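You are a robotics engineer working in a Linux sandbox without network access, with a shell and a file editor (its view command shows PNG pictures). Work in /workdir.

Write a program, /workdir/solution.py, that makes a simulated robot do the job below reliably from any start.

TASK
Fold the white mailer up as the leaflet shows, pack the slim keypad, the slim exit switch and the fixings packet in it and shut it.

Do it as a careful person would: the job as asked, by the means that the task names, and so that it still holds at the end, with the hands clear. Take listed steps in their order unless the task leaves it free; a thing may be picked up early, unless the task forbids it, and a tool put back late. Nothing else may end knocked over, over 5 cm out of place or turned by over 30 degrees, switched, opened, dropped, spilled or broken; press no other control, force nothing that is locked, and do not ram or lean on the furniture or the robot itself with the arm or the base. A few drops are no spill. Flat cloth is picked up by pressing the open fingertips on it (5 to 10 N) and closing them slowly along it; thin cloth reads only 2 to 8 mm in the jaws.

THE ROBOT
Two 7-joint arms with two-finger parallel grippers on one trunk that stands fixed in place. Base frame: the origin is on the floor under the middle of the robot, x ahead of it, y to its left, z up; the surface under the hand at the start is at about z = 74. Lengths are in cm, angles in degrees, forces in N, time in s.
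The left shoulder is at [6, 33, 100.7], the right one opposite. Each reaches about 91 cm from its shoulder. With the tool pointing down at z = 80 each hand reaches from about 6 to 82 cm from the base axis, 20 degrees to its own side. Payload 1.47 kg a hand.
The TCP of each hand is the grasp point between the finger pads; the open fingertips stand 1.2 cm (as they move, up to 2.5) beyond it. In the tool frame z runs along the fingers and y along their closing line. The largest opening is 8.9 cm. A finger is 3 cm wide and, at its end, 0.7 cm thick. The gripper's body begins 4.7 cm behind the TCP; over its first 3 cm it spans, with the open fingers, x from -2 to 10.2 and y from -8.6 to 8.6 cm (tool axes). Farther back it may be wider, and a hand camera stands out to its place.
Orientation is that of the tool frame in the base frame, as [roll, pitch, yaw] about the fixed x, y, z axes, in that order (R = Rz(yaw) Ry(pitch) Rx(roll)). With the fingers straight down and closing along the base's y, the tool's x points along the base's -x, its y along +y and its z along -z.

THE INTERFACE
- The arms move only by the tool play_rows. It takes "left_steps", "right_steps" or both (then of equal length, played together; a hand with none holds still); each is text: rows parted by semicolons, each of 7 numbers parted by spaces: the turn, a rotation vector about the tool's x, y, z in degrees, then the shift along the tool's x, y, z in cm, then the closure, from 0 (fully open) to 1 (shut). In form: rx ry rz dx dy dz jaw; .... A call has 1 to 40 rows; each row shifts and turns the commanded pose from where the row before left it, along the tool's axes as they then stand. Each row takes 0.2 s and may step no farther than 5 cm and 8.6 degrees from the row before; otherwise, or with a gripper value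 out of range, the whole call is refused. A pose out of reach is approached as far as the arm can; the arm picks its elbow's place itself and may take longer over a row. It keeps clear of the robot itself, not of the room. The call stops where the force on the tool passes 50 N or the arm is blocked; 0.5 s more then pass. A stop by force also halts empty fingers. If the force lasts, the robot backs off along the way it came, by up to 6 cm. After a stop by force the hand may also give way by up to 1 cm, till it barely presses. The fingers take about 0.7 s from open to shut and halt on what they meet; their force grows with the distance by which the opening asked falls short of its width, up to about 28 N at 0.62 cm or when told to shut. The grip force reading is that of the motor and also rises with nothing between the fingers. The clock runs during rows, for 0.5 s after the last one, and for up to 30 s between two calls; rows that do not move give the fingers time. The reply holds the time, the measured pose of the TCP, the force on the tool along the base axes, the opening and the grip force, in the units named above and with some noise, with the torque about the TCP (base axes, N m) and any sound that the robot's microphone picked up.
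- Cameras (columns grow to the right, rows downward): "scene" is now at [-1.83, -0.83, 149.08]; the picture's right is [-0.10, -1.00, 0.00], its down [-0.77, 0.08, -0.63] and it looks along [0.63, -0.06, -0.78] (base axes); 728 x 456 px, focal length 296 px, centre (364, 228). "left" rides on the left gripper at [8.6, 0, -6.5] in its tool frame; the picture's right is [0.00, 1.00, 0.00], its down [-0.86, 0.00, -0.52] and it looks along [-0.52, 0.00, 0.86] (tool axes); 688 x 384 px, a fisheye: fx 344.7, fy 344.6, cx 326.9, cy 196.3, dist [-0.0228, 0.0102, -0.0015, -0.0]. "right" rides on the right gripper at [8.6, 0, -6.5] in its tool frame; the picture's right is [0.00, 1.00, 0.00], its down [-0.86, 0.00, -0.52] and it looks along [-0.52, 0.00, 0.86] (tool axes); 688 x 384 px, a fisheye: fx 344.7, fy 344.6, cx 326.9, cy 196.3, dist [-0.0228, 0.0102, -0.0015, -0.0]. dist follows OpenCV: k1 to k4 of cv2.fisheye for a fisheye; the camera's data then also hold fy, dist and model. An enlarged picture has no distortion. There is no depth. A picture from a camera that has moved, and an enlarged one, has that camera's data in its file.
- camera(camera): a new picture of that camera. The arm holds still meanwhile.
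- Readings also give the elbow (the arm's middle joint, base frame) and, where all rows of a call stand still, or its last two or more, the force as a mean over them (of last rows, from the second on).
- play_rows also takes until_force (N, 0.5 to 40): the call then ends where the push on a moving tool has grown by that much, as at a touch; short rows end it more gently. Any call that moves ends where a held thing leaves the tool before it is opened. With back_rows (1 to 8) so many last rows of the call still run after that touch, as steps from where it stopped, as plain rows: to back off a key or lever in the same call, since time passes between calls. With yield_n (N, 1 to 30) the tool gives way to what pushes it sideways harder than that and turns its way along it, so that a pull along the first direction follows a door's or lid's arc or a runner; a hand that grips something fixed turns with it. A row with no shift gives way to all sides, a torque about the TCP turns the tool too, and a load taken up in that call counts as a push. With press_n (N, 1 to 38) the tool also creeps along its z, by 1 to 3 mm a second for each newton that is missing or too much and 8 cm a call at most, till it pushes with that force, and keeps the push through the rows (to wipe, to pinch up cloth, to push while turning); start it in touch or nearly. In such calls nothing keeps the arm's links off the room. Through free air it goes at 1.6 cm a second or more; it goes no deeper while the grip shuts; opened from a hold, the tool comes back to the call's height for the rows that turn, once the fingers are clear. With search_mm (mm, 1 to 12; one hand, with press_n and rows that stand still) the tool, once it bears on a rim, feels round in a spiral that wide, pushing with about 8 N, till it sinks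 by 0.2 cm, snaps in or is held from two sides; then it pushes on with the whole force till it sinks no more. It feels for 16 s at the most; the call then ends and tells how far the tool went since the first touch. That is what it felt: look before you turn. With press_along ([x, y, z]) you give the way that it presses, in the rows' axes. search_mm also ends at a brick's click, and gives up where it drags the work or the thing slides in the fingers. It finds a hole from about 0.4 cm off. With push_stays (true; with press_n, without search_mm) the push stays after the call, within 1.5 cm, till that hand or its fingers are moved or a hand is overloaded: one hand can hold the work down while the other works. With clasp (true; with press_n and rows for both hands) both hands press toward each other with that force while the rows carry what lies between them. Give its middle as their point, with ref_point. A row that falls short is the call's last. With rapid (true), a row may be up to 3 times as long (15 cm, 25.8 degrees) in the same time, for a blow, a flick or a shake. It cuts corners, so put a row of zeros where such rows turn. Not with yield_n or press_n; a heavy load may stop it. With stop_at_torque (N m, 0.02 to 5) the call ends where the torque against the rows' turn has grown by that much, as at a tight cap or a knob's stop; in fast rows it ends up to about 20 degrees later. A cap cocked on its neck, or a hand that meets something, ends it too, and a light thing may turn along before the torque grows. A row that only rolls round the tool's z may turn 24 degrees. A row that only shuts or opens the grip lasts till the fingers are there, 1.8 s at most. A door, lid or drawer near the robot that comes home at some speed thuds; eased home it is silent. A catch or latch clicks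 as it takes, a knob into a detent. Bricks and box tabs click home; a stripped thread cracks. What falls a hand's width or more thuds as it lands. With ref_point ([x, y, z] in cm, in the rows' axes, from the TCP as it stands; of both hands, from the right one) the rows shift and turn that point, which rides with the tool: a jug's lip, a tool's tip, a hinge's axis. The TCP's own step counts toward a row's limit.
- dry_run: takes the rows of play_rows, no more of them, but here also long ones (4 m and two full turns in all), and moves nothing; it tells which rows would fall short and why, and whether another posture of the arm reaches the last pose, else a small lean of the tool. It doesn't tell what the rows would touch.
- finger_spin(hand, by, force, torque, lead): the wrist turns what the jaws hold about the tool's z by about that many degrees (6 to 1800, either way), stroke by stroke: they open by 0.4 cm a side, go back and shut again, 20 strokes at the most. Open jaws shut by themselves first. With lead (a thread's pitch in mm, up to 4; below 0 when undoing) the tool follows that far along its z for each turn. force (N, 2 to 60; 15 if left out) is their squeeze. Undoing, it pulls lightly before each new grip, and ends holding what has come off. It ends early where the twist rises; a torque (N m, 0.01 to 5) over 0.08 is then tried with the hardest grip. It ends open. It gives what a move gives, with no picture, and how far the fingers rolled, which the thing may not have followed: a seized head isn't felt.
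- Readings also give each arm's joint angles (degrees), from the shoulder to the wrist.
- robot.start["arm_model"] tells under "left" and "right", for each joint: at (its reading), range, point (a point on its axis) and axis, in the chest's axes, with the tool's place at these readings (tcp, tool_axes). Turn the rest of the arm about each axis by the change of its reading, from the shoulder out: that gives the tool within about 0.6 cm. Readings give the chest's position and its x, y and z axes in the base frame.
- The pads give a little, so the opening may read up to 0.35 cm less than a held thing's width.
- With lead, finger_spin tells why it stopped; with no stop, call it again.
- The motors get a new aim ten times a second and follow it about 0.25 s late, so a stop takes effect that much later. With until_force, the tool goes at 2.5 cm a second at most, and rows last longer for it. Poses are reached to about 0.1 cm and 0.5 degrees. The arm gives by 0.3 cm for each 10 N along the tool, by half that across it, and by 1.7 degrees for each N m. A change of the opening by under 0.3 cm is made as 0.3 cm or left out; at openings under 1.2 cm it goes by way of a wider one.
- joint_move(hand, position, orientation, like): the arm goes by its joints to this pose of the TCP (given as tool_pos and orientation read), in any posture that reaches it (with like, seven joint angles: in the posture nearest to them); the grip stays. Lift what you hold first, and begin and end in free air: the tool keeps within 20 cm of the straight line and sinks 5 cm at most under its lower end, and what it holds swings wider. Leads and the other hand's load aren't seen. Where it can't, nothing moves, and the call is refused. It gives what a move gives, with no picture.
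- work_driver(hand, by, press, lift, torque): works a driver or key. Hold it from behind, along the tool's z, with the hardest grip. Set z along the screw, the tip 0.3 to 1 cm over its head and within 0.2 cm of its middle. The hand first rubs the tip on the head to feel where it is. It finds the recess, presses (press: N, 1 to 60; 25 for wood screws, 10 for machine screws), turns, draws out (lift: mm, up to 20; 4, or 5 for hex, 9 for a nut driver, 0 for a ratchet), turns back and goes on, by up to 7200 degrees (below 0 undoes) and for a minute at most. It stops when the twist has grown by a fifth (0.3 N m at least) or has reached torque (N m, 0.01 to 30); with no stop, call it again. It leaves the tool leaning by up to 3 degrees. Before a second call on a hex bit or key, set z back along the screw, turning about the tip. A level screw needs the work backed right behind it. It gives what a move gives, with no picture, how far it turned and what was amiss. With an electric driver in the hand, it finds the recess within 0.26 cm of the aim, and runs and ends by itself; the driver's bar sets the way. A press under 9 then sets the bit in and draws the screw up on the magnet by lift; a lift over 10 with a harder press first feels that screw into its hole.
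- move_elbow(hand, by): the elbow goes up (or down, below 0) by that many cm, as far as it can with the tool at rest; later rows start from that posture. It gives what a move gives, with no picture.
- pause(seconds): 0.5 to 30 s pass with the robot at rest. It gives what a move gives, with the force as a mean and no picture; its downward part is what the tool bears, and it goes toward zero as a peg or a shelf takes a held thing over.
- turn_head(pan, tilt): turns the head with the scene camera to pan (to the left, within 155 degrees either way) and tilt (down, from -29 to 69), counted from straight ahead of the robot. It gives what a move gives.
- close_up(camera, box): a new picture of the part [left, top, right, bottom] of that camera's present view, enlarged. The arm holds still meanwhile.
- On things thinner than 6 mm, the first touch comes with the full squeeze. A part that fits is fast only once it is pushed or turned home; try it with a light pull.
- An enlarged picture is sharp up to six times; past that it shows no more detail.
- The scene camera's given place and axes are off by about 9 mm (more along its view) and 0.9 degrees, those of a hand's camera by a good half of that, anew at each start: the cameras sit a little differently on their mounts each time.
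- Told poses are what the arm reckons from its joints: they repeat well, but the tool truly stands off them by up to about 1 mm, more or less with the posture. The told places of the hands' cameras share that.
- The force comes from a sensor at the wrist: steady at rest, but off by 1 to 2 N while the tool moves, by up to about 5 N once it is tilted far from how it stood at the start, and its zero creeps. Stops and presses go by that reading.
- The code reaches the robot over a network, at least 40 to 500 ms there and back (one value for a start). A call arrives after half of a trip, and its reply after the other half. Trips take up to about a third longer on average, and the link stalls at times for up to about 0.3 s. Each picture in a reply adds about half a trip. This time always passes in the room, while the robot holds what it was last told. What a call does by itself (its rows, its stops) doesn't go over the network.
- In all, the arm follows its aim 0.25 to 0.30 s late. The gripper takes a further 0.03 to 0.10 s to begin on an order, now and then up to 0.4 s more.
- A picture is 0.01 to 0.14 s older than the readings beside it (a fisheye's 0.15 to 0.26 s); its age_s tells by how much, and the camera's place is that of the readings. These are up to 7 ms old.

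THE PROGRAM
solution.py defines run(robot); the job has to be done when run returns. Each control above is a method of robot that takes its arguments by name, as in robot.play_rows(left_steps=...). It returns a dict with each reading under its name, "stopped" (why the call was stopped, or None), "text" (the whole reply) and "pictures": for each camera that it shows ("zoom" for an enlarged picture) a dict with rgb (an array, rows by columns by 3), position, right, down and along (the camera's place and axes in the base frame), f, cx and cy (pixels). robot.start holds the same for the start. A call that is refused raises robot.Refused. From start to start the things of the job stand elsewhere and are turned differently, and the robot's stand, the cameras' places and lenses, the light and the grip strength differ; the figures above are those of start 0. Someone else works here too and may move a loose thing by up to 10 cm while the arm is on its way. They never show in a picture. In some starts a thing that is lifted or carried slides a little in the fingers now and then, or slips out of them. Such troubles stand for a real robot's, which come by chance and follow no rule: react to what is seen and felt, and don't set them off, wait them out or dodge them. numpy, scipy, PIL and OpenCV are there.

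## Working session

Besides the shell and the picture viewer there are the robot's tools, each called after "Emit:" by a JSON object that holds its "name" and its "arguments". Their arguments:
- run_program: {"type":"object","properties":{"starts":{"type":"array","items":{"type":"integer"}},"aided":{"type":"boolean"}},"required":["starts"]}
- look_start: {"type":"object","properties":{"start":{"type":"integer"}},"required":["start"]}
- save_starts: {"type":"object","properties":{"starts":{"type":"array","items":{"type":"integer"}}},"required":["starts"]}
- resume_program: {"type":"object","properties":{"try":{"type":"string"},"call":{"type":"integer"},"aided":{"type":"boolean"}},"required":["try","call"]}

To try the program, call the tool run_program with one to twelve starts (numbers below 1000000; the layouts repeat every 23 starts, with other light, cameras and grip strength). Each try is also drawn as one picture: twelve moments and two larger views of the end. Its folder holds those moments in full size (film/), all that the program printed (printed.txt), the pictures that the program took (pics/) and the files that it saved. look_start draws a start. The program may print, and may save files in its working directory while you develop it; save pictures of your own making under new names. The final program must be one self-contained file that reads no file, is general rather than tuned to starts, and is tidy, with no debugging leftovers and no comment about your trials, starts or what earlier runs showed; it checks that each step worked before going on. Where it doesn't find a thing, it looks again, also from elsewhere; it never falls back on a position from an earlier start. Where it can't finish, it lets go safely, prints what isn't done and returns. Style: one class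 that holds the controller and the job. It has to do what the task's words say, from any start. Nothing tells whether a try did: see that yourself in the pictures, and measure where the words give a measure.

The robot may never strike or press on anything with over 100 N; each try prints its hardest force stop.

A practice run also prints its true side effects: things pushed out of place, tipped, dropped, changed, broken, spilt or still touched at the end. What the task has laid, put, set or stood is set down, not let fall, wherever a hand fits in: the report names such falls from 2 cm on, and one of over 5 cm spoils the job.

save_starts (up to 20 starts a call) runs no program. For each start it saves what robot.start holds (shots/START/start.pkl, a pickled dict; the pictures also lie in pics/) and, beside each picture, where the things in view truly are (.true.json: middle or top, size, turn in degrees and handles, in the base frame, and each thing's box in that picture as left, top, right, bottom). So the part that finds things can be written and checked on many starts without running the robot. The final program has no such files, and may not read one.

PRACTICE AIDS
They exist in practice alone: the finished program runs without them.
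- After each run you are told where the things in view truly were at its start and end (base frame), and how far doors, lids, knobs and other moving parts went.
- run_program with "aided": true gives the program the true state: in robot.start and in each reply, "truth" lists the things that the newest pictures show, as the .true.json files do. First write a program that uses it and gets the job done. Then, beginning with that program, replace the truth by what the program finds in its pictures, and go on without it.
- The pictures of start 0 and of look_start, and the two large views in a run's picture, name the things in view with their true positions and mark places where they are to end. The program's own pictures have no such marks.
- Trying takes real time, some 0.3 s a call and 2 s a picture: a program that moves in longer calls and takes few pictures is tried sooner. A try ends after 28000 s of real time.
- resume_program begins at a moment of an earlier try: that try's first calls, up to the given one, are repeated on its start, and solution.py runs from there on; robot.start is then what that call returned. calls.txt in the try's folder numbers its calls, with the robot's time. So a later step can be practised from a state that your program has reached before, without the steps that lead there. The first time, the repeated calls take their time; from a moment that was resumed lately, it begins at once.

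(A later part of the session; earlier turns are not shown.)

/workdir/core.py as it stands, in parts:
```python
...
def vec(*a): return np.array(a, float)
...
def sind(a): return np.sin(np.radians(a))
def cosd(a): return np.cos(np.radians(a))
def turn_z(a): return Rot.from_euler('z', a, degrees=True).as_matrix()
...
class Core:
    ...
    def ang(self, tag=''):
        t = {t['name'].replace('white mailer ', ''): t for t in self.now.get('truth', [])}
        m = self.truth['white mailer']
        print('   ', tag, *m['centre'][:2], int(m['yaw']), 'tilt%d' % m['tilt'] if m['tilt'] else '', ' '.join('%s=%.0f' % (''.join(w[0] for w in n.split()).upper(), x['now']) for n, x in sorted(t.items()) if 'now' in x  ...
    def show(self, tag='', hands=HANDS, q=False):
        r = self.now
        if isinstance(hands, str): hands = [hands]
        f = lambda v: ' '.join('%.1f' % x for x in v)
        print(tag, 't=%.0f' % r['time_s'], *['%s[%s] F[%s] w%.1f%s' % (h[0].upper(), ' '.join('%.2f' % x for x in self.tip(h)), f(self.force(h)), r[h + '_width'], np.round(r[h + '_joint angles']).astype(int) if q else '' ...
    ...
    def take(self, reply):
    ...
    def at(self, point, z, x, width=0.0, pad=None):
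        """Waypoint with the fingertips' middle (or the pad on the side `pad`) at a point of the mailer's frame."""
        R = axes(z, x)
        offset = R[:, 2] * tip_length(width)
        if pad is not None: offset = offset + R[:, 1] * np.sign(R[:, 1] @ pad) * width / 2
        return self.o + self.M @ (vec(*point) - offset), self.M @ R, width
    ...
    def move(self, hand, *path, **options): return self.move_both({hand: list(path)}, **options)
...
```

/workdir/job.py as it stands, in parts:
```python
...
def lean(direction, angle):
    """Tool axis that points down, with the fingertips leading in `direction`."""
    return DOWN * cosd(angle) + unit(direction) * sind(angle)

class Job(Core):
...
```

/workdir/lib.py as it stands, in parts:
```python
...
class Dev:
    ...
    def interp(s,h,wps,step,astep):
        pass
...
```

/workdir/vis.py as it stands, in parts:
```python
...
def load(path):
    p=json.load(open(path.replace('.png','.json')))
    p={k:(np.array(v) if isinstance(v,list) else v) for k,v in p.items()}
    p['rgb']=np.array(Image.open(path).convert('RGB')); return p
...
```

```bash
cd /workdir; ls; cat core.py
```

```text
__pycache__
core.py
job.py
kin.py
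lib.py
pics
runs
sheet.py
shots
solution.py
start0
summ.py
vis.py
import re
import numpy as np
from scipy.spatial.transform import Rotation as Rot

HANDS = ('left', 'right')
DOWN = np.array([0.0, 0.0, -1.0])
FULL = 8.88

def vec(*a): return np.array(a, float)
def unit(v): return np.asarray(v, float) / np.linalg.norm(v)
def sind(a): return np.sin(np.radians(a))
def cosd(a): return np.cos(np.radians(a))
def turn_z(a): return Rot.from_euler('z', a, degrees=True).as_matrix()
def wrap(a): return (a + 180) % 360 - 180
def tip_length(width): return np.sqrt(5.5 ** 2 - (width / 2 - 0.9) ** 2) - 3.004
def axes(z, x):
    z = unit(z); x = unit(np.asarray(x, float) - z * np.dot(x, z))
    return np.c_[x, np.cross(z, x), z]

class Core:
    def __init__(self, robot):
        self.robot = robot
        self.truth = {}
        self.sounds = []
        self.take(robot.start)
        self.width = {h: (self.now[h + '_width'] if self.now[h + '_width'] > 0.3 else 0.0) for h in HANDS}
        self.table = 74.0
        self.sync()

    # ---- development aids
    def sync(self):
        m = self.truth['white mailer']
        self.M = turn_z(m['yaw']); self.o = vec(*m['centre'][:2], self.table)
    def ang(self, tag=''):
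        t = {t['name'].replace('white mailer ', ''): t for t in self.now.get('truth', [])}
        m = self.truth['white mailer']
        print('   ', tag, *m['centre'][:2], int(m['yaw']), 'tilt%d' % m['tilt'] if m['tilt'] else '', ' '.join('%s=%.0f' % (''.join(w[0] for w in n.split()).upper(), x['now']) for n, x in sorted(t.items()) if 'now' in x and abs(x['now']) > 1))
    def show(self, tag='', hands=HANDS, q=False):
        r = self.now
        if isinstance(hands, str): hands = [hands]
        f = lambda v: ' '.join('%.1f' % x for x in v)
        print(tag, 't=%.0f' % r['time_s'], *['%s[%s] F[%s] w%.1f%s' % (h[0].upper(), ' '.join('%.2f' % x for x in self.tip(h)), f(self.force(h)), r[h + '_width'], np.round(r[h + '_joint angles']).astype(int) if q else '') for h in hands])
    def snap(self, tag='', c=(0, 2, 5), w=190):
        from vis import project
        if not hasattr(self, 'sc'): self.sc = self.robot.camera(camera='scene')['pictures']['scene']
        q = project(self.sc, self.o + self.M @ vec(*c))
        r = self.robot.close_up(camera='scene', box=[int(q[0] - w / 2), int(q[1] - w * .31), int(q[0] + w / 2), int(q[1] + w * .31)])
        self.take(r)
        if 'truth' in r: self.now = dict(self.now, truth=r['truth'])
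        self.ang(tag)

    # ---- readings
    def take(self, reply):
        if 'left_tool_pos' in reply: self.now = reply
        for t in reply.get('truth') or []: self.truth[t['name'].replace('white mailer ', '')] = t
        known = ('stops so', 'stopped', 'time_s', 'left_', 'right_', 'chest', 'head', 'left joints', 'right joints', 'truth')
        if 'left_tool_pos' in reply and reply is not self.robot.start:
            for l in reply['text'].split('\n'):
                if l and not l.startswith(known): print('   TEXT', l[:200])
            if reply['stopped'] and 'as much as was asked' not in reply['stopped']: print('   STOP', reply['stopped'][:120])
        return reply
    def pose(self, hand):
        return vec(*self.now[hand + '_tool_pos']), Rot.from_euler('xyz', self.now[hand + '_orientation'], degrees=True).as_matrix()
    def tip(self, hand):
        p, R = self.pose(hand)
        return self.M.T @ (p + R[:, 2] * tip_length(self.now[hand + '_width']) - self.o)
    def force(self, hand): return self.M.T @ vec(*self.now[hand + '_contact_force'])

    # ---- motion
    def at(self, point, z, x, width=0.0, pad=None):
        """Waypoint with the fingertips' middle (or the pad on the side `pad`) at a point of the mailer's frame."""
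        R = axes(z, x)
        offset = R[:, 2] * tip_length(width)
        if pad is not None: offset = offset + R[:, 1] * np.sign(R[:, 1] @ pad) * width / 2
        return self.o + self.M @ (vec(*point) - offset), self.M @ R, width
    @staticmethod
    def split(hand, R):
        axis = np.cross(DOWN, R[:, 2])
        lean = axis / max(np.linalg.norm(axis), 1e-9) * np.arccos(np.clip(-R[2, 2], -1, 1))
        x = Rot.from_rotvec(-lean).apply(R[:, 0])
        middle = 45 if hand == 'right' else -45
        return np.r_[lean, np.radians(middle + wrap(np.degrees(np.arctan2(x[1], x[0])) - middle))]
    @staticmethod
    def join(a):
        return Rot.from_rotvec(a[:3]).as_matrix() @ axes(DOWN, (np.cos(a[3]), np.sin(a[3]), 0))
    def subdivide(self, paths, step, turn):
        last = {h: (*self.pose(h), self.width[h]) for h in paths}
        poses = {h: [] for h in paths}
        for i in range(max(len(p) for p in paths.values())):
            goal = {h: p[min(i, len(p) - 1)] for h, p in paths.items()}
            ends = {h: (self.split(h, last[h][1]), self.split(h, goal[h][1])) for h in paths}
            n = max(max(np.linalg.norm(goal[h][0] - last[h][0]) / step,
                        np.degrees(np.linalg.norm((b - a)[:3]) + abs(b - a)[3]) / turn) for h, (a, b) in ends.items())
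            n = max(1, int(np.ceil(n - 1e-6)))
            for h, (a, b) in ends.items():
                for t in np.arange(1, n + 1) / n:
                    poses[h].append((last[h][0] + t * (goal[h][0] - last[h][0]), self.join(a + t * (b - a)), last[h][2] + t * (goal[h][2] - last[h][2])))
            last = goal
        return poses
    def move_both(self, paths, step=4.0, turn=8.0, **options):
        while True:
            poses = self.subdivide(paths, step, turn)
            steps = {}
            for h in poses:
                p, R = self.pose(h)
                rows = []
                for q, S, width in poses[h][:40]:
                    row = [*Rot.from_matrix(R.T @ S).as_rotvec(degrees=True), *R.T @ (q - p), np.clip(1 - width / FULL, 0, 1)]
                    rows.append(' '.join('%.4f' % v for v in row))
                    p, R = q, S
                steps[h + '_steps'] = ';'.join(rows)
            reply = self.take(self.robot.play_rows(**steps, **options))
            stop = reply['stopped'] or ''
            row = re.search(r'row (\d+)', stop)
            done = min(int(row.group(1)), len(rows)) if row else len(rows)
            for h in poses: self.width[h] = poses[h][done - 1][2]
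            paths = {h: p[done:] for h, p in poses.items()}
            if not paths[h] or (stop and 'held thing' not in stop) or 'out of reach' in reply['text']:
                return reply
    def move(self, hand, *path, **options): return self.move_both({hand: list(path)}, **options)
    def here(self, hand, shift=(0, 0, 0), width=None):
        p, R = self.pose(hand)
        return p + self.M @ vec(*shift), R, self.width[hand] if width is None else width
    def shift(self, hand, by, **options): return self.move(hand, self.here(hand, by), **options)
    def along(self, hand, direction): return [float(v) for v in self.pose(hand)[1].T @ self.M @ unit(direction)]
    def touch(self, hand, by=(0, 0, -2), force=3.0, step=0.25):
        return bool(self.shift(hand, by, step=step, until_force=force)['stopped'])
    def press(self, hand, force, direction=DOWN, rows=3, **options):
        return self.move(hand, *[self.here(hand)] * rows, press_n=force, press_along=self.along(hand, direction), **options)
    def transfer(self, hand, goal, height):
        self.transfer_both({hand: goal}, height)
    def transfer_both(self, goals, height):
        """Up to a height over the table, across and down; the last of the way gently."""
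        low = {h: [self.here(h, (0, 0, 2.0))] for h in goals if self.tip(h)[2] < 1.5 or np.linalg.norm(self.force(h)) > 6}
        if low: self.move_both(low, step=1.5)
        paths = {}
        for h, (q, S, width) in goals.items():
            p, R = self.pose(h)
            z = self.table + height + 2.4
            over = max(z, q[2])
            paths[h] = [(vec(p[0], p[1], max(z, p[2])), R, self.width[h]), (vec(q[0], q[1], over), S, width)]
            paths[h] += [(vec(q[0], q[1], min(over, q[2] + rise)), S, width) for rise in (3.0, 1.4, 0.5, 0.0)]
        return self.move_both(paths)
    def rest(self, *hands, height=8):
        self.transfer_both({h: self.upright((44, 34 if h == 'left' else -40, 16), 180, FULL) for h in hands}, height)
    def upright(self, point, heading, width):
        return vec(point[0], point[1], self.table + point[2] + tip_length(width)), axes(DOWN, (cosd(heading), sind(heading), 0)), width
    def ready(self):
        self.move_both({h: [(vec(42, 36 * s, 100), axes(DOWN, (-1, 0, 0)), FULL)] for h, s in zip(HANDS, (1, -1))})
        for h, s in zip(HANDS, (1, -1)):
            self.take(self.robot.joint_move(hand=h, position=[46, 30 * s, 100], orientation=[180, 0, 180], like=[-50, 30, 70, 120, -30, 70, -140]))
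```

```bash
cd /workdir; cat job.py; cat solution.py; cat runs/023_start0/calls.txt | cut -c1-150 | tail -80
```

```text
from core import *
np.set_printoptions(suppress=True, precision=2)
U, V, Z = np.eye(3)
ITEMS = {'slim keypad': (4.4, 9.6, 1.7), 'slim exit switch': (4.2, 8.6, 1.6), 'fixings packet': (4.6, 7.0, 1.6)}
def lean(direction, angle):
    """Tool axis that points down, with the fingertips leading in `direction`."""
    return DOWN * cosd(angle) + unit(direction) * sind(angle)

class Job(Core):
    def item(self, name):
        t = self.truth[name]
        return vec(*t['centre'][:2]), t['yaw']
    def pick(self, hand, name, headings):
        c, yaw = self.item(name)
        w = ITEMS[name][0]
        heading = min((yaw + 90, yaw - 90), key=lambda a: abs(wrap(a - headings)))
        p, R, _ = self.upright((*c, 0.35), heading, w)
        self.transfer(hand, (p, R, w + 2.6), 8)
        self.move(hand, *[(p, R, w - 0.25)] * 4)
        self.show('grip ' + name, hand); print(self.now[hand + '_grasp_force'])
    def place(self, hand, name, c, heading):
        w = ITEMS[name][0]
        p, R, _ = self.upright((*c, 0.9), heading, w)
        self.transfer(hand, (p, R, self.width[hand]), 4)
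        self.touch(hand, (0, 0, -1.2))
        self.move(hand, *[self.here(hand, width=w + 1.5)] * 3, self.here(hand, (0, 0, 6), w + 1.5))

    def drag(self, points, centre, yaw, force=12):
        """points: hand -> (u, v)"""
        y0 = np.degrees(np.arctan2(self.M[1, 0], self.M[0, 0])); dy = wrap(yaw - y0)
        goals = {}
        for h, p in points.items():
            q = self.o + self.M @ vec(*p, 0)
            goals[h] = self.upright((q[0], q[1], 1.0), 180, FULL)
        self.transfer_both(goals, 5)
        for h in goals: self.touch(h)
        self.move_both({h: [self.here(h)] * 3 for h in goals}, press_n=force)
        self.show('pressed')
        paths = {}
        for h, p in points.items():
            p0, R0 = self.pose(h); loc = self.M.T @ (p0 - self.o); paths[h] = []
            for t in np.linspace(0, 1, 2 + int(abs(dy) / 8))[1:]:
                o = self.o + t * (vec(*centre, self.table) - self.o)
                paths[h].append((o + turn_z(y0 + t * dy) @ loc, R0, FULL))
        self.move_both(paths, step=0.8, press_n=force)
        self.show('dragged')
        self.move_both({h: [self.here(h, (0, 0, 4))] for h in goals})
        self.ang('drag'); self.sync()

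    def hold(self, hand, point, z, x, width=FULL, force=25, height=5):
        self.transfer(hand, self.at((*point, 1.0), z, x, width), height)
        self.touch(hand)
        self.press(hand, force, push_stays=True)

    def swing(self, hand, out, length, a, b, force):
        p, R, w = self.here(hand)
        arc = [(p + self.M @ (out * (cosd(c) - cosd(a)) + Z * (sind(c) - sind(a))) * length, R, w) for c in np.linspace(a, b, 4)[1:]]
        self.move(hand, *arc, step=0.3, press_n=force, press_along=self.along(hand, -out * cosd(a / 2 + b / 4) - Z * sind(a / 2 + b / 4)))
        if abs(out[0]) > .5: self.show('swing %d' % b, hand); self.ang()
    def edge_lift(self, hand, hinge, out, length, x, force=11, height=5):
        """Raise the free edge of a flat panel on the inner pad of one open finger."""
        outside = self.at(vec(*hinge, 0.7) + out * (length + 0.8), lean(-out, 3), x, FULL, out)
        self.transfer(hand, outside, height)
        self.touch(hand, force=2.5)
        self.press(hand, force, -out, rows=9)
        self.show('edge', hand)
        self.swing(hand, out, length, 0, 20, force)
        self.swing(hand, out, length, 20, 45, force)
        self.move(hand, self.here(hand, out * 2.2 - Z * 1.2), outside, step=1.0)
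        self.ang('rest')

    def raise_back(self):
        self.transfer('right', self.at((8, 24, 4), DOWN, U, FULL), 4)
        self.hold('left', (-2, 12.5), lean(U, 12), -U, force=32)
        self.edge_lift('right', (5.5, 24.23), V, 5.5, U, height=2)
        self.press('right', 7, -V, rows=8); self.show('again', 'right'); self.ang()
        self.swing('right', V, 5.5, 25, 45, 8)
        self.swing('right', V, 5.5, 45, 62, 8)
        self.move('right', self.at((5.5, 24.33, 3.6), DOWN, U, FULL, V), step=0.5)
        self.show('90', 'right'); self.ang()
        self.move('right', *[self.at((5.5, 24.33, 3.3), DOWN, U, w, V) for w in np.linspace(FULL, 0, 10)], *[self.at((5.5, 24.23, 3.3), DOWN, U)] * 2)
        self.show('pinch'); self.ang()
        self.hold('left', (-18.7, 0), lean(U, 10), -U, force=33, height=3)
        def carry(a): return self.at(vec(5.5, 6.15, 3.3) + (V * cosd(a) + Z * sind(a)) * (18.1 + 0.1 * sind(a)), DOWN, U)
        for w in (range(6, 127, 10), (136,), (143,), range(135, 74, -10)):
            self.move('right', *[carry(a) for a in w], step=1.5)
            self.show('carry %d' % w[-1], 'right'); self.ang()
        self.move('right', *[self.here('right', width=5)] * 3, self.here('right', (0, 0, 5), 5))
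        self.snap('released', (0, 4, 8))

    def raise_front(self):
        def spot(a):
            tilt = 22 * np.clip((130 - a) / 60, 0, 1)
            z = lean(V, tilt)
            radial = -V * cosd(a) + Z * sind(a)
            if a < 90 - tilt: edge = radial * 6.05 + z * np.interp(a, (-12, 50), (3.0, 1.2))
            else: edge = radial * np.interp(a, (70, 130), (4.85, 4.5))
            edge = edge + vec(-6, -6.15, 0.1) - 0.1 * (V * sind(a) + Z * cosd(a))
            return self.at(edge - 1.5 * (V * cosd(tilt) + Z * sind(tilt)), z, -V)
        self.transfer('left', self.at((-18, -6, 10), DOWN, -V, 0), 8)
        self.move('right', self.at((24, 8, 26), DOWN, U, 7), self.at((24, -4, 14), DOWN, -V, 7))
        self.hold('right', (8.5, 2), DOWN, -V, 7, force=33, height=8)
        p, R, w = spot(-12)
        self.move('left', self.at((-8, -15, 8), lean(V, 15), -V), (p + self.M @ (Z * 5 - V * 1.5), R, w), (p - self.M @ V * 1.5, R, w))
        self.show('under', q=True)
        for w in ((-12, -4, 4, 12, 20, *range(30, 121, 10)), (130,), (138,)):
            self.move('left', *[spot(a) for a in w], step=0.6, turn=3)
            self.show('front %d' % w[-1], 'left'); self.ang()
        self.move('left', *[spot(a) for a in range(130, 54, -15)], step=0.8, turn=4); self.ang('once')
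        self.move('left', *[spot(a) for a in range(63, 139, 15)], step=0.8, turn=4); self.show('again', 'left')
        self.take(self.robot.pause(seconds=30)); self.show('dwell', 'left'); self.ang()
        self.move('left', *[spot(a) for a in range(130, 54, -15)], step=0.8, turn=4)
        self.shift('left', (0, -1.5, 6))
        self.snap('front', (0, 4, 8))

    def fold_ear(self, hand, side, end):
        """end: +1 for the back wall's ear, -1 for the front wall's."""
        def spot(a, height=2.0, gap=0.0):
            radial = U * side * cosd(a) - V * end * sind(a)
            push = -U * side * sind(a) - V * end * cosd(a)
            if end > 0:
                outward, forward = np.interp(a, (0, 25, 60, 90, 140), (50, 48, 28, 14, 0)), np.interp(a, (0, 25, 60, 150), (-3, 0, 14, 18))
                radius = np.interp(a, (0, 60), (4.3, 3.6))
            else:
                outward, forward = np.interp(a, (0, 60, 100, 150), (0, 14, 14, 0)), np.interp(a, (0, 60, 130, 170), (12, 5, -5, -8))
                radius = 3.6
            z = unit(DOWN - U * side * np.tan(np.radians(outward)) + V * np.tan(np.radians(forward)))
            R = axes(z, -V)
            reach = 1.5 * abs(R[:, 0] @ push) + 0.55 * abs(R[:, 1] @ push) + 0.1 + gap
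            return self.at(vec(10 * side, 6.15 * end, height) + radial * radius - push * reach, z, -V)
        p, R, w = spot(0, gap=1.8)
        if end > 0: self.move(hand, self.at((20 * side, -3, 10), lean(-U * side, 30), -V), (p + self.M @ vec(5 * side, -3, 3), R, w), (p + self.M @ vec(5 * side, 0, 2), R, w), (p, R, w))
        else: self.transfer(hand, (p, R, w), 8)
        for w in (range(0, 46, 15), range(60, 91, 15), range(105, 151, 15)):
            self.move(hand, *[spot(a) for a in w], step=0.7, turn=4)
            self.show('ear %d' % w[-1], hand); self.ang()
        self.move(hand, spot(165), spot(180), step=0.2, until_force=5)
        self.show('ear end', hand); self.ang()
        self.move(hand, *[spot(a) for a in range(150, 89, -15)], spot(78), step=0.9, turn=5)
        self.shift(hand, (3 * side, 0, 0)); self.ang('ear rest')

    def roll_side(self, hand, side):
        out = U * side
        outside = self.at(out * 23.85 + Z * 0.7, lean(-out, 3), -V, FULL, out)
        self.transfer(hand, outside, 8)
        self.touch(hand, force=2.5)
        self.press(hand, 7, -out, rows=10)
        self.show('edge', hand)
        self.swing(hand, out, 12.7, 0, 15, 7)
        self.swing(hand, out, 12.7, 15, 38, 7)
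        self.shift(hand, out * 5 - Z * 2.5, step=1)
        self.ang('rest')
        z = lean(-out, 45)
        self.move(hand, self.at(out * 26 + Z * 9, lean(-out, 10), -V, 6), self.at(out * 27 + Z * 6, z, -V), self.at(out * 25 + Z * 1.3, z, -V), self.at(out * 22 + Z * 1.3, z, -V), step=2)
        def lead(point, tilt, width): return self.at(point, lean(-out, tilt), -V, width, -out)
        for w in (range(15, 56, 10), range(65, 86, 10)):
            self.move(hand, *[lead(out * (10.9 + 10.8 * cosd(a)) + Z * 10.8 * sind(a), 45, np.interp(a, (35, 85), (0, 5))) for a in w], step=1)
            self.show('raise %d' % w[-1], hand); self.ang()
        def roll(b):
            inner = out * (10.0 - 4.3 * sind(b)) + Z * (6.35 + 4.3 * cosd(b))
            outer = out * 10.5 + Z * 4.6
            d = inner - outer
            tilt = np.degrees(np.arctan2(d[2], -d @ out))
            if tilt > 45: return lead(inner + Z * 0.1 + out * 0.4 * cosd(b), 45, 5.2)
            return lead(inner, max(tilt, 0), np.linalg.norm(d) if tilt > 0 else -d @ out)
        for w in ((0, 15, 30, 45), (60, 75, 90), (105, 120), (135, 150)):
            self.move(hand, *[roll(b) for b in w], step=0.5, turn=3)
            self.show('roll %d' % w[-1], hand); self.ang()
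        for w in (1.6, 1.0, 0.6):
            self.move(hand, *[self.at(out * 10.45 + Z * 2.0, DOWN, -V, w, out)] * 4, step=0.5)
            self.show('pinch', hand); print(self.now[hand + '_grasp_force']); self.ang()
        self.move(hand, *[self.at(out * 10 + Z * 2.5, DOWN, -V, 4)] * 3, self.at(out * 10 + Z * 9, DOWN, -V, 4))
        self.snap('rolled', (0, 4, 8))
import sys; sys.path.insert(0,'/workdir')
from job import *
def run(robot):
    j=Job(robot)
    j.raise_back()
    j.raise_front()
    j.fold_ear('left',-1,-1)
    j.fold_ear('left',-1,1)
    j.snap('',(0,4,8))
1 2.1 s play_rows
2 6.4 s joint_move
3 10.7 s joint_move
4 15.2 s play_rows
5 17.4 s play_rows
6 21.6 s play_rows
7 23.3 s play_rows
8 25.3 s play_rows
9 28.3 s play_rows
10 30.0 s play_rows
11 31.8 s play_rows
12 33.2 s play_rows
13 37.0 s play_rows
14 38.0 s play_rows
15 39.6 s play_rows
16 41.3 s play_rows
17 43.1 s play_rows
18 44.5 s play_rows
19 45.9 s play_rows
20 47.0 s play_rows
21 55.5 s play_rows
22 64.4 s play_rows
23 65.4 s play_rows
24 67.0 s play_rows
25 68.3 s play_rows
26 70.3 s play_rows
27 72.1 s play_rows
28 74.7 s play_rows
29 77.3 s play_rows
30 79.9 s play_rows
31 82.2 s play_rows
32 84.6 s play_rows
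33 87.2 s play_rows
34 89.2 s play_rows
35 91.1 s play_rows
36 94.3 s play_rows
37 95.5 s play_rows
38 98.5 s play_rows
39 100.0 s play_rows
40 101.4 s play_rows
41 109.8 s play_rows
42 111.2 s play_rows
43 112.4 s play_rows
44 117.2 s play_rows
45 119.9 s play_rows
46 120.2 s camera
47 120.6 s close_up
48 122.2 s play_rows
49 131.0 s play_rows
50 132.2 s play_rows
51 140.8 s play_rows
52 143.8 s play_rows
53 145.6 s play_rows
54 147.5 s play_rows
55 150.2 s play_rows
56 157.8 s play_rows
57 159.0 s play_rows
58 160.2 s play_rows
59 163.2 s play_rows
60 166.4 s play_rows
61 197.2 s pause
62 200.2 s play_rows
63 202.2 s play_rows
64 202.5 s close_up
65 205.1 s play_rows
66 207.7 s play_rows
67 209.7 s play_rows
68 212.1 s play_rows
69 215.1 s play_rows
70 218.2 s play_rows
71 219.2 s play_rows
72 221.8 s play_rows
73 225.0 s play_rows
74 228.0 s play_rows
75 230.4 s play_rows
76 233.6 s play_rows
77 236.8 s play_rows
78 238.0 s play_rows
79 238.2 s close_up
```

View /workdir/start0/pics/000_scene.png

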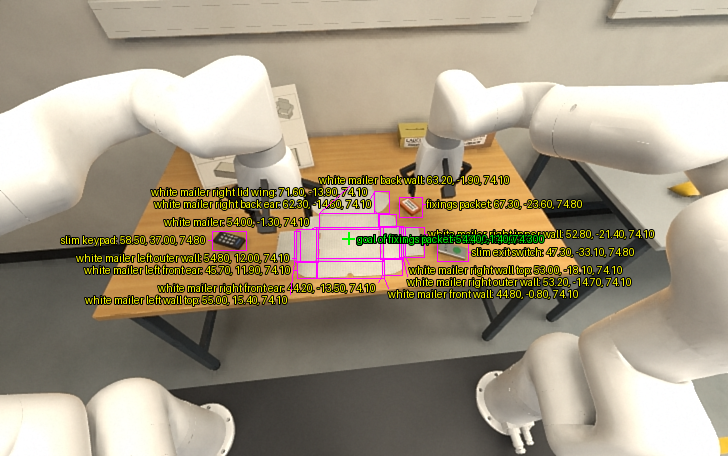

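```bash
cd /workdir; ls runs/023_start0 runs/023_start0/pics runs/023_start0/film pics; cat runs/023_start0/printed.txt | tail -60; cat sheet.py; cat vis.py
```

```text
pics:
s.png
s1.png
sheet0.png

runs/023_start0:
calls.txt
film
film.png
pics
printed.txt
solution.py

runs/023_start0/film:
00_46s.png
01_64s.png
02_70s.png
03_85s.png
04_98s.png
05_117s.png
06_120s.png
07_141s.png
08_159s.png
09_208s.png
10_219s.png
11_239s.png

runs/023_start0/pics:
063_scene.json
063_scene.png
064_zoom.json
064_zoom.png
086_zoom.json
086_zoom.png
104_zoom.json
104_zoom.png
edge t=75 R[5.65 25.29 0.62] F[0.3 10.6 -0.7] w8.9
    rest 45.0 -6.7 -91  TF=22
again t=85 R[5.29 24.73 0.88] F[-0.2 5.7 1.7] w8.9
     45.0 -6.7 -91  TF=25
90 t=91 R[5.43 19.77 3.37] F[-1.9 5.6 -0.2] w8.9
     45.0 -6.7 -91  TF=93
pinch t=94 L[-1.71 12.77 0.57] F[-6.7 -7.8 31.5] w9.0 R[5.60 24.19 3.33] F[-0.3 4.2 1.2] w0.3
     45.0 -6.7 -92  TF=91
carry 126 t=110 R[5.55 -4.59 18.00] F[0.7 1.3 1.1] w0.3
     44.7 -6.8 -91  BW=121 L=7 TF=-37
carry 136 t=111 R[5.55 -6.91 15.98] F[1.7 -0.9 3.7] w0.3
     44.7 -6.8 -91  BW=131 L=7 TF=-47
carry 143 t=112 R[5.56 -8.39 14.24] F[4.1 -0.5 3.5] w0.3
     44.8 -6.8 -91  LBE=-1 L=10 TF=-56
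carry 75 t=117 R[5.56 10.90 20.73] F[3.2 0.7 1.7] w0.3
     44.8 -6.8 -91  BW=72 LBE=-1 L=3 TF=15
    released 44.8 -6.8 -91  BW=68 LBE=-1 L=1 TF=4
under t=150 L[-5.98 -13.88 -4.60] F[0.3 0.6 -0.1] w0.0[ 12  28  44 140 -88  36 -50] R[8.44 2.10 0.24] F[3.3 -13.3 33.7] w7.4[  27   18   -3  134    1   28 -156]
front 120 t=158 L[-5.86 -5.61 4.13] F[0.5 -3.4 2.2] w0.0
     45.4 -6.7 -92  BW=67 FW=111 RBE=-1
front 130 t=159 L[-5.91 -4.76 3.65] F[1.7 -2.7 2.9] w0.0
     45.4 -6.7 -92  BW=67 FW=124 RBE=-1
front 138 t=160 L[-5.98 -4.31 3.27] F[1.4 -2.0 3.2] w0.0
     45.4 -6.7 -92  BW=67 FW=132 RBE=-1
    once 45.4 -6.7 -92  BW=67 FW=68 L=1 RBE=-1
again t=166 L[-6.00 -4.47 3.39] F[1.1 -2.2 3.1] w0.0
dwell t=197 L[-6.00 -4.38 3.33] F[0.1 -1.7 2.8] w0.0
     45.4 -6.7 -92  BW=67 FW=131 RBE=-1
    front 45.4 -6.7 -92  BW=67 FW=77 L=1 RBE=-1
ear 45 t=208 L[-13.61 -4.57 2.09] F[-1.0 -0.3 -0.4] w0.0
     45.4 -6.7 -92  BW=67 FW=82 LFE=41 RBE=-1
ear 90 t=210 L[-10.71 -2.62 1.95] F[-1.8 -0.2 -0.8] w0.0
     45.4 -6.7 -92  BW=67 FW=84 LBE=-1 LFE=102 RBE=-1
ear 150 t=212 L[-7.67 -2.88 2.03] F[-0.4 0.7 -0.7] w0.0
     45.4 -6.7 -92  BW=67 FW=72 LBE=-1 LFE=153 RBE=-1
ear end t=215 L[-6.46 -4.50 1.99] F[-1.4 2.1 0.5] w0.0
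     45.4 -6.7 -92  BW=67 FW=56 LFE=172 RBE=-1
    ear rest 45.4 -6.7 -92  BW=67 LBE=-1 LFE=94 RBE=-1
ear 45 t=225 L[-12.70 3.54 1.85] F[-1.7 0.5 0.1] w0.0
     45.7 -7.4 -93  BW=69 LBE=60 LFE=94 RBE=-1
ear 90 t=228 L[-10.79 2.61 1.99] F[-1.0 1.0 -0.4] w0.0
     45.7 -7.4 -93  BW=64 LBE=85 LFE=94 RBE=-1
ear 150 t=230 L[-7.64 2.92 2.12] F[-0.4 0.3 0.4] w0.0
     45.7 -7.4 -93  BW=61 FW=62 LBE=120 LFE=94 RBE=-1
ear end t=234 L[-6.37 4.59 1.91] F[-0.4 0.3 0.1] w0.0
     45.7 -7.4 -93  BW=56 LBE=146 LFE=94 RBE=-1
    ear rest 45.7 -7.4 -93  BW=55 LBE=76 LFE=94 RBE=-1
     45.7 -7.4 -93  BW=55 LBE=76 LFE=94 RBE=-1
import sys,glob
from PIL import Image, ImageDraw
def sheet(files,out,cols=2,scale=1.0):
    ims=[Image.open(f).convert('RGB') for f in files]
    ims=[im.resize((int(im.width*scale),int(im.height*scale)),Image.LANCZOS) for im in ims]
    w=max(i.width for i in ims);h=max(i.height for i in ims)
    rows=(len(ims)+cols-1)//cols
    W=Image.new('RGB',(w*cols,h*rows))
    for i,im in enumerate(ims):
        ImageDraw.Draw(im).text((4,4),'/'.join(files[i].split('/')[-3::2]),fill=(255,255,0))
        W.paste(im,((i%cols)*w,(i//cols)*h))
    W.save(out)
if __name__=='__main__':
    run=sys.argv[1]
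    d=sorted(glob.glob(f'/workdir/runs/{run}*'))[-1] if run!='last' else sorted(glob.glob('/workdir/runs/*'),key=lambda p:int(p.split('/')[-1].split('_')[0]))[-1]
    fs=[f for f in sorted(glob.glob(d+'/pics/*.png')) if not f.split('/')[-1].startswith('000')]
    sl=sys.argv[2] if len(sys.argv)>2 else ':'
    fs=eval(f'fs[{sl}]')
    print([f.split('/')[-1] for f in fs])
    sheet(fs,'/workdir/pics/s.png',int(sys.argv[3]) if len(sys.argv)>3 else 2,float(sys.argv[4]) if len(sys.argv)>4 else 1.0)
import numpy as np, json, cv2
from PIL import Image
def load(path):
    p=json.load(open(path.replace('.png','.json')))
    p={k:(np.array(v) if isinstance(v,list) else v) for k,v in p.items()}
    p['rgb']=np.array(Image.open(path).convert('RGB')); return p
def project(pic,P):
    d=np.asarray(P,float)-pic['position']
    x,y,z=d@pic['right'],d@pic['down'],d@pic['along']
    if pic.get('model')=='fisheye':
        r=np.hypot(x,y)+1e-9; t=np.arctan2(r,z); k=pic['dist']
        td=t*(1+k[0]*t**2+k[1]*t**4+k[2]*t**6+k[3]*t**8)
        return np.stack([pic['cx']+pic['f']*td*x/r,pic['cy']+pic['fy']*td*y/r],-1)
    z=np.maximum(z,1e-3)
    return np.stack([pic['cx']+pic['f']*x/z,pic['cy']+pic.get('fy',pic['f'])*y/z],-1)
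def rectify(pic,c,yaw,z,xr,yr,res):
    u=np.arange(xr[0],xr[1],res);v=np.arange(yr[1],yr[0],-res)
    U,Vv=np.meshgrid(u,v);a=np.radians(yaw)
    P=np.stack([c[0]+U*np.cos(a)-Vv*np.sin(a),c[1]+U*np.sin(a)+Vv*np.cos(a),np.full(U.shape,z)],-1)
    q=project(pic,P).astype(np.float32)
    return cv2.remap(pic['rgb'],q[...,0],q[...,1],cv2.INTER_CUBIC)
def grid(im,xr,yr,res,st=2):
    im=im.copy()
    for x in range(int(np.ceil(xr[0]/st))*st,int(xr[1])+1,st):
        c=int(round((x-xr[0])/res)); o=im.copy(); cv2.line(o,(c,0),(c,im.shape[0]),(0,0,255),1); im=cv2.addWeighted(o,.3,im,.7,0); cv2.putText(im,str(x),(c+2,12),0,0.4,(255,255,0),1)
    for y in range(int(np.ceil(yr[0]/st))*st,int(yr[1])+1,st):
        c=int(round((yr[1]-y)/res)); o=im.copy(); cv2.line(o,(0,c),(im.shape[1],c),(0,0,255),1); im=cv2.addWeighted(o,.3,im,.7,0); cv2.putText(im,str(y),(2,c-2),0,0.4,(255,255,0),1)
    return im
```

```bash
cd /workdir; python3 sheet.py 023 1: 2 1.0; cat shots/0/pics/000_scene.true.json | python3 -c "
import json,sys
for t in json.load(sys.stdin): print({k:v for k,v in t.items() if k!='box'})" | cut -c1-330
```

```text
['064_zoom.png', '086_zoom.png', '104_zoom.png']Traceback (most recent call last):
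  File "<string>", line 3, in <module>
    for t in json.load(sys.stdin): print({k:v for k,v in t.items() if k!='box'})
                                                         ^^^^^^^
AttributeError: 'str' object has no attribute 'items'
```

View /workdir/pics/s.png

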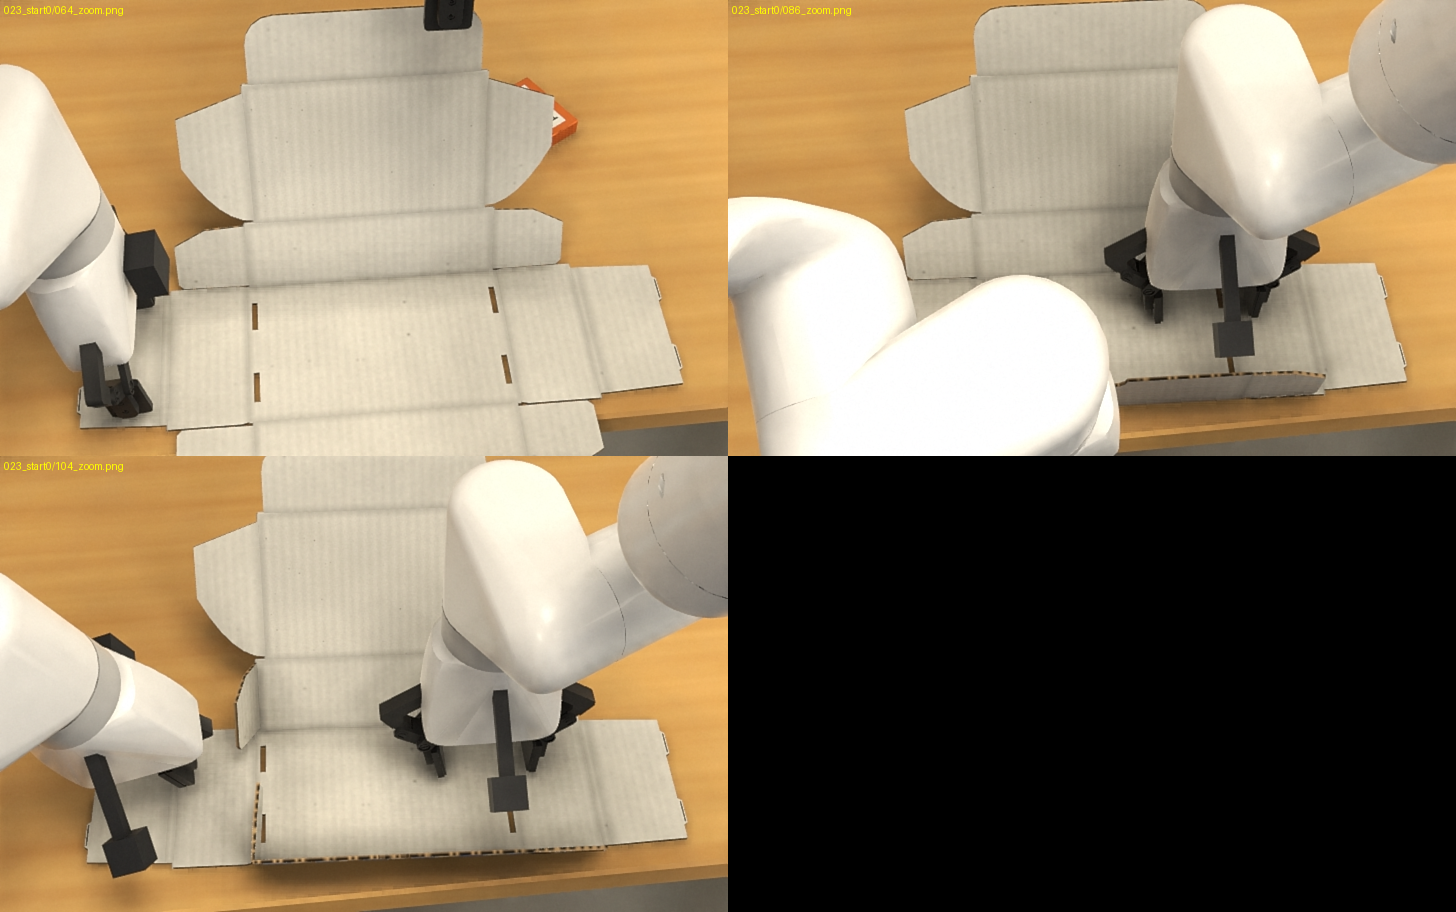

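```bash
cd /workdir; cat > solution.py <<'EOF'
import sys; sys.path.insert(0,'/workdir')
from job import *
def run(robot):
    j=Job(robot); self=j
    j.o=vec(44.9,-6.6,74); j.M=turn_z(-91)
    def spot(a):
        tilt = 22 * np.clip((130 - a) / 60, 0, 1)
        z = lean(V, tilt)
        radial = -V * cosd(a) + Z * sind(a)
        if a < 90 - tilt: edge = radial * 6.05 + z * np.interp(a, (-12, 50), (3.0, 1.2))
        else: edge = radial * np.interp(a, (70, 130), (4.85, 4.5))
        edge = edge + vec(-6, -6.15, 0.1) - 0.1 * (V * sind(a) + Z * cosd(a))
        return self.at(edge - 1.5 * (V * cosd(tilt) + Z * sind(tilt)), z, -V)
    j.show('s'); j.ang()
    for d in (0,0,0,5,10,30,60,120):
        self.move('left', *[spot(a) for a in range(63, 139, 15)], step=0.8, turn=4); self.ang('top')
        while d>0:
            self.take(self.robot.pause(seconds=min(d,30))); d-=30
        self.show('dwell','left')
        self.move('left', *[spot(a) for a in range(130, 54, -15)], step=0.8, turn=4); self.ang('rest')
    for i in range(3):
        self.take(self.robot.pause(seconds=30)); self.ang('wait')
EOF
```

```text
(no output)
```

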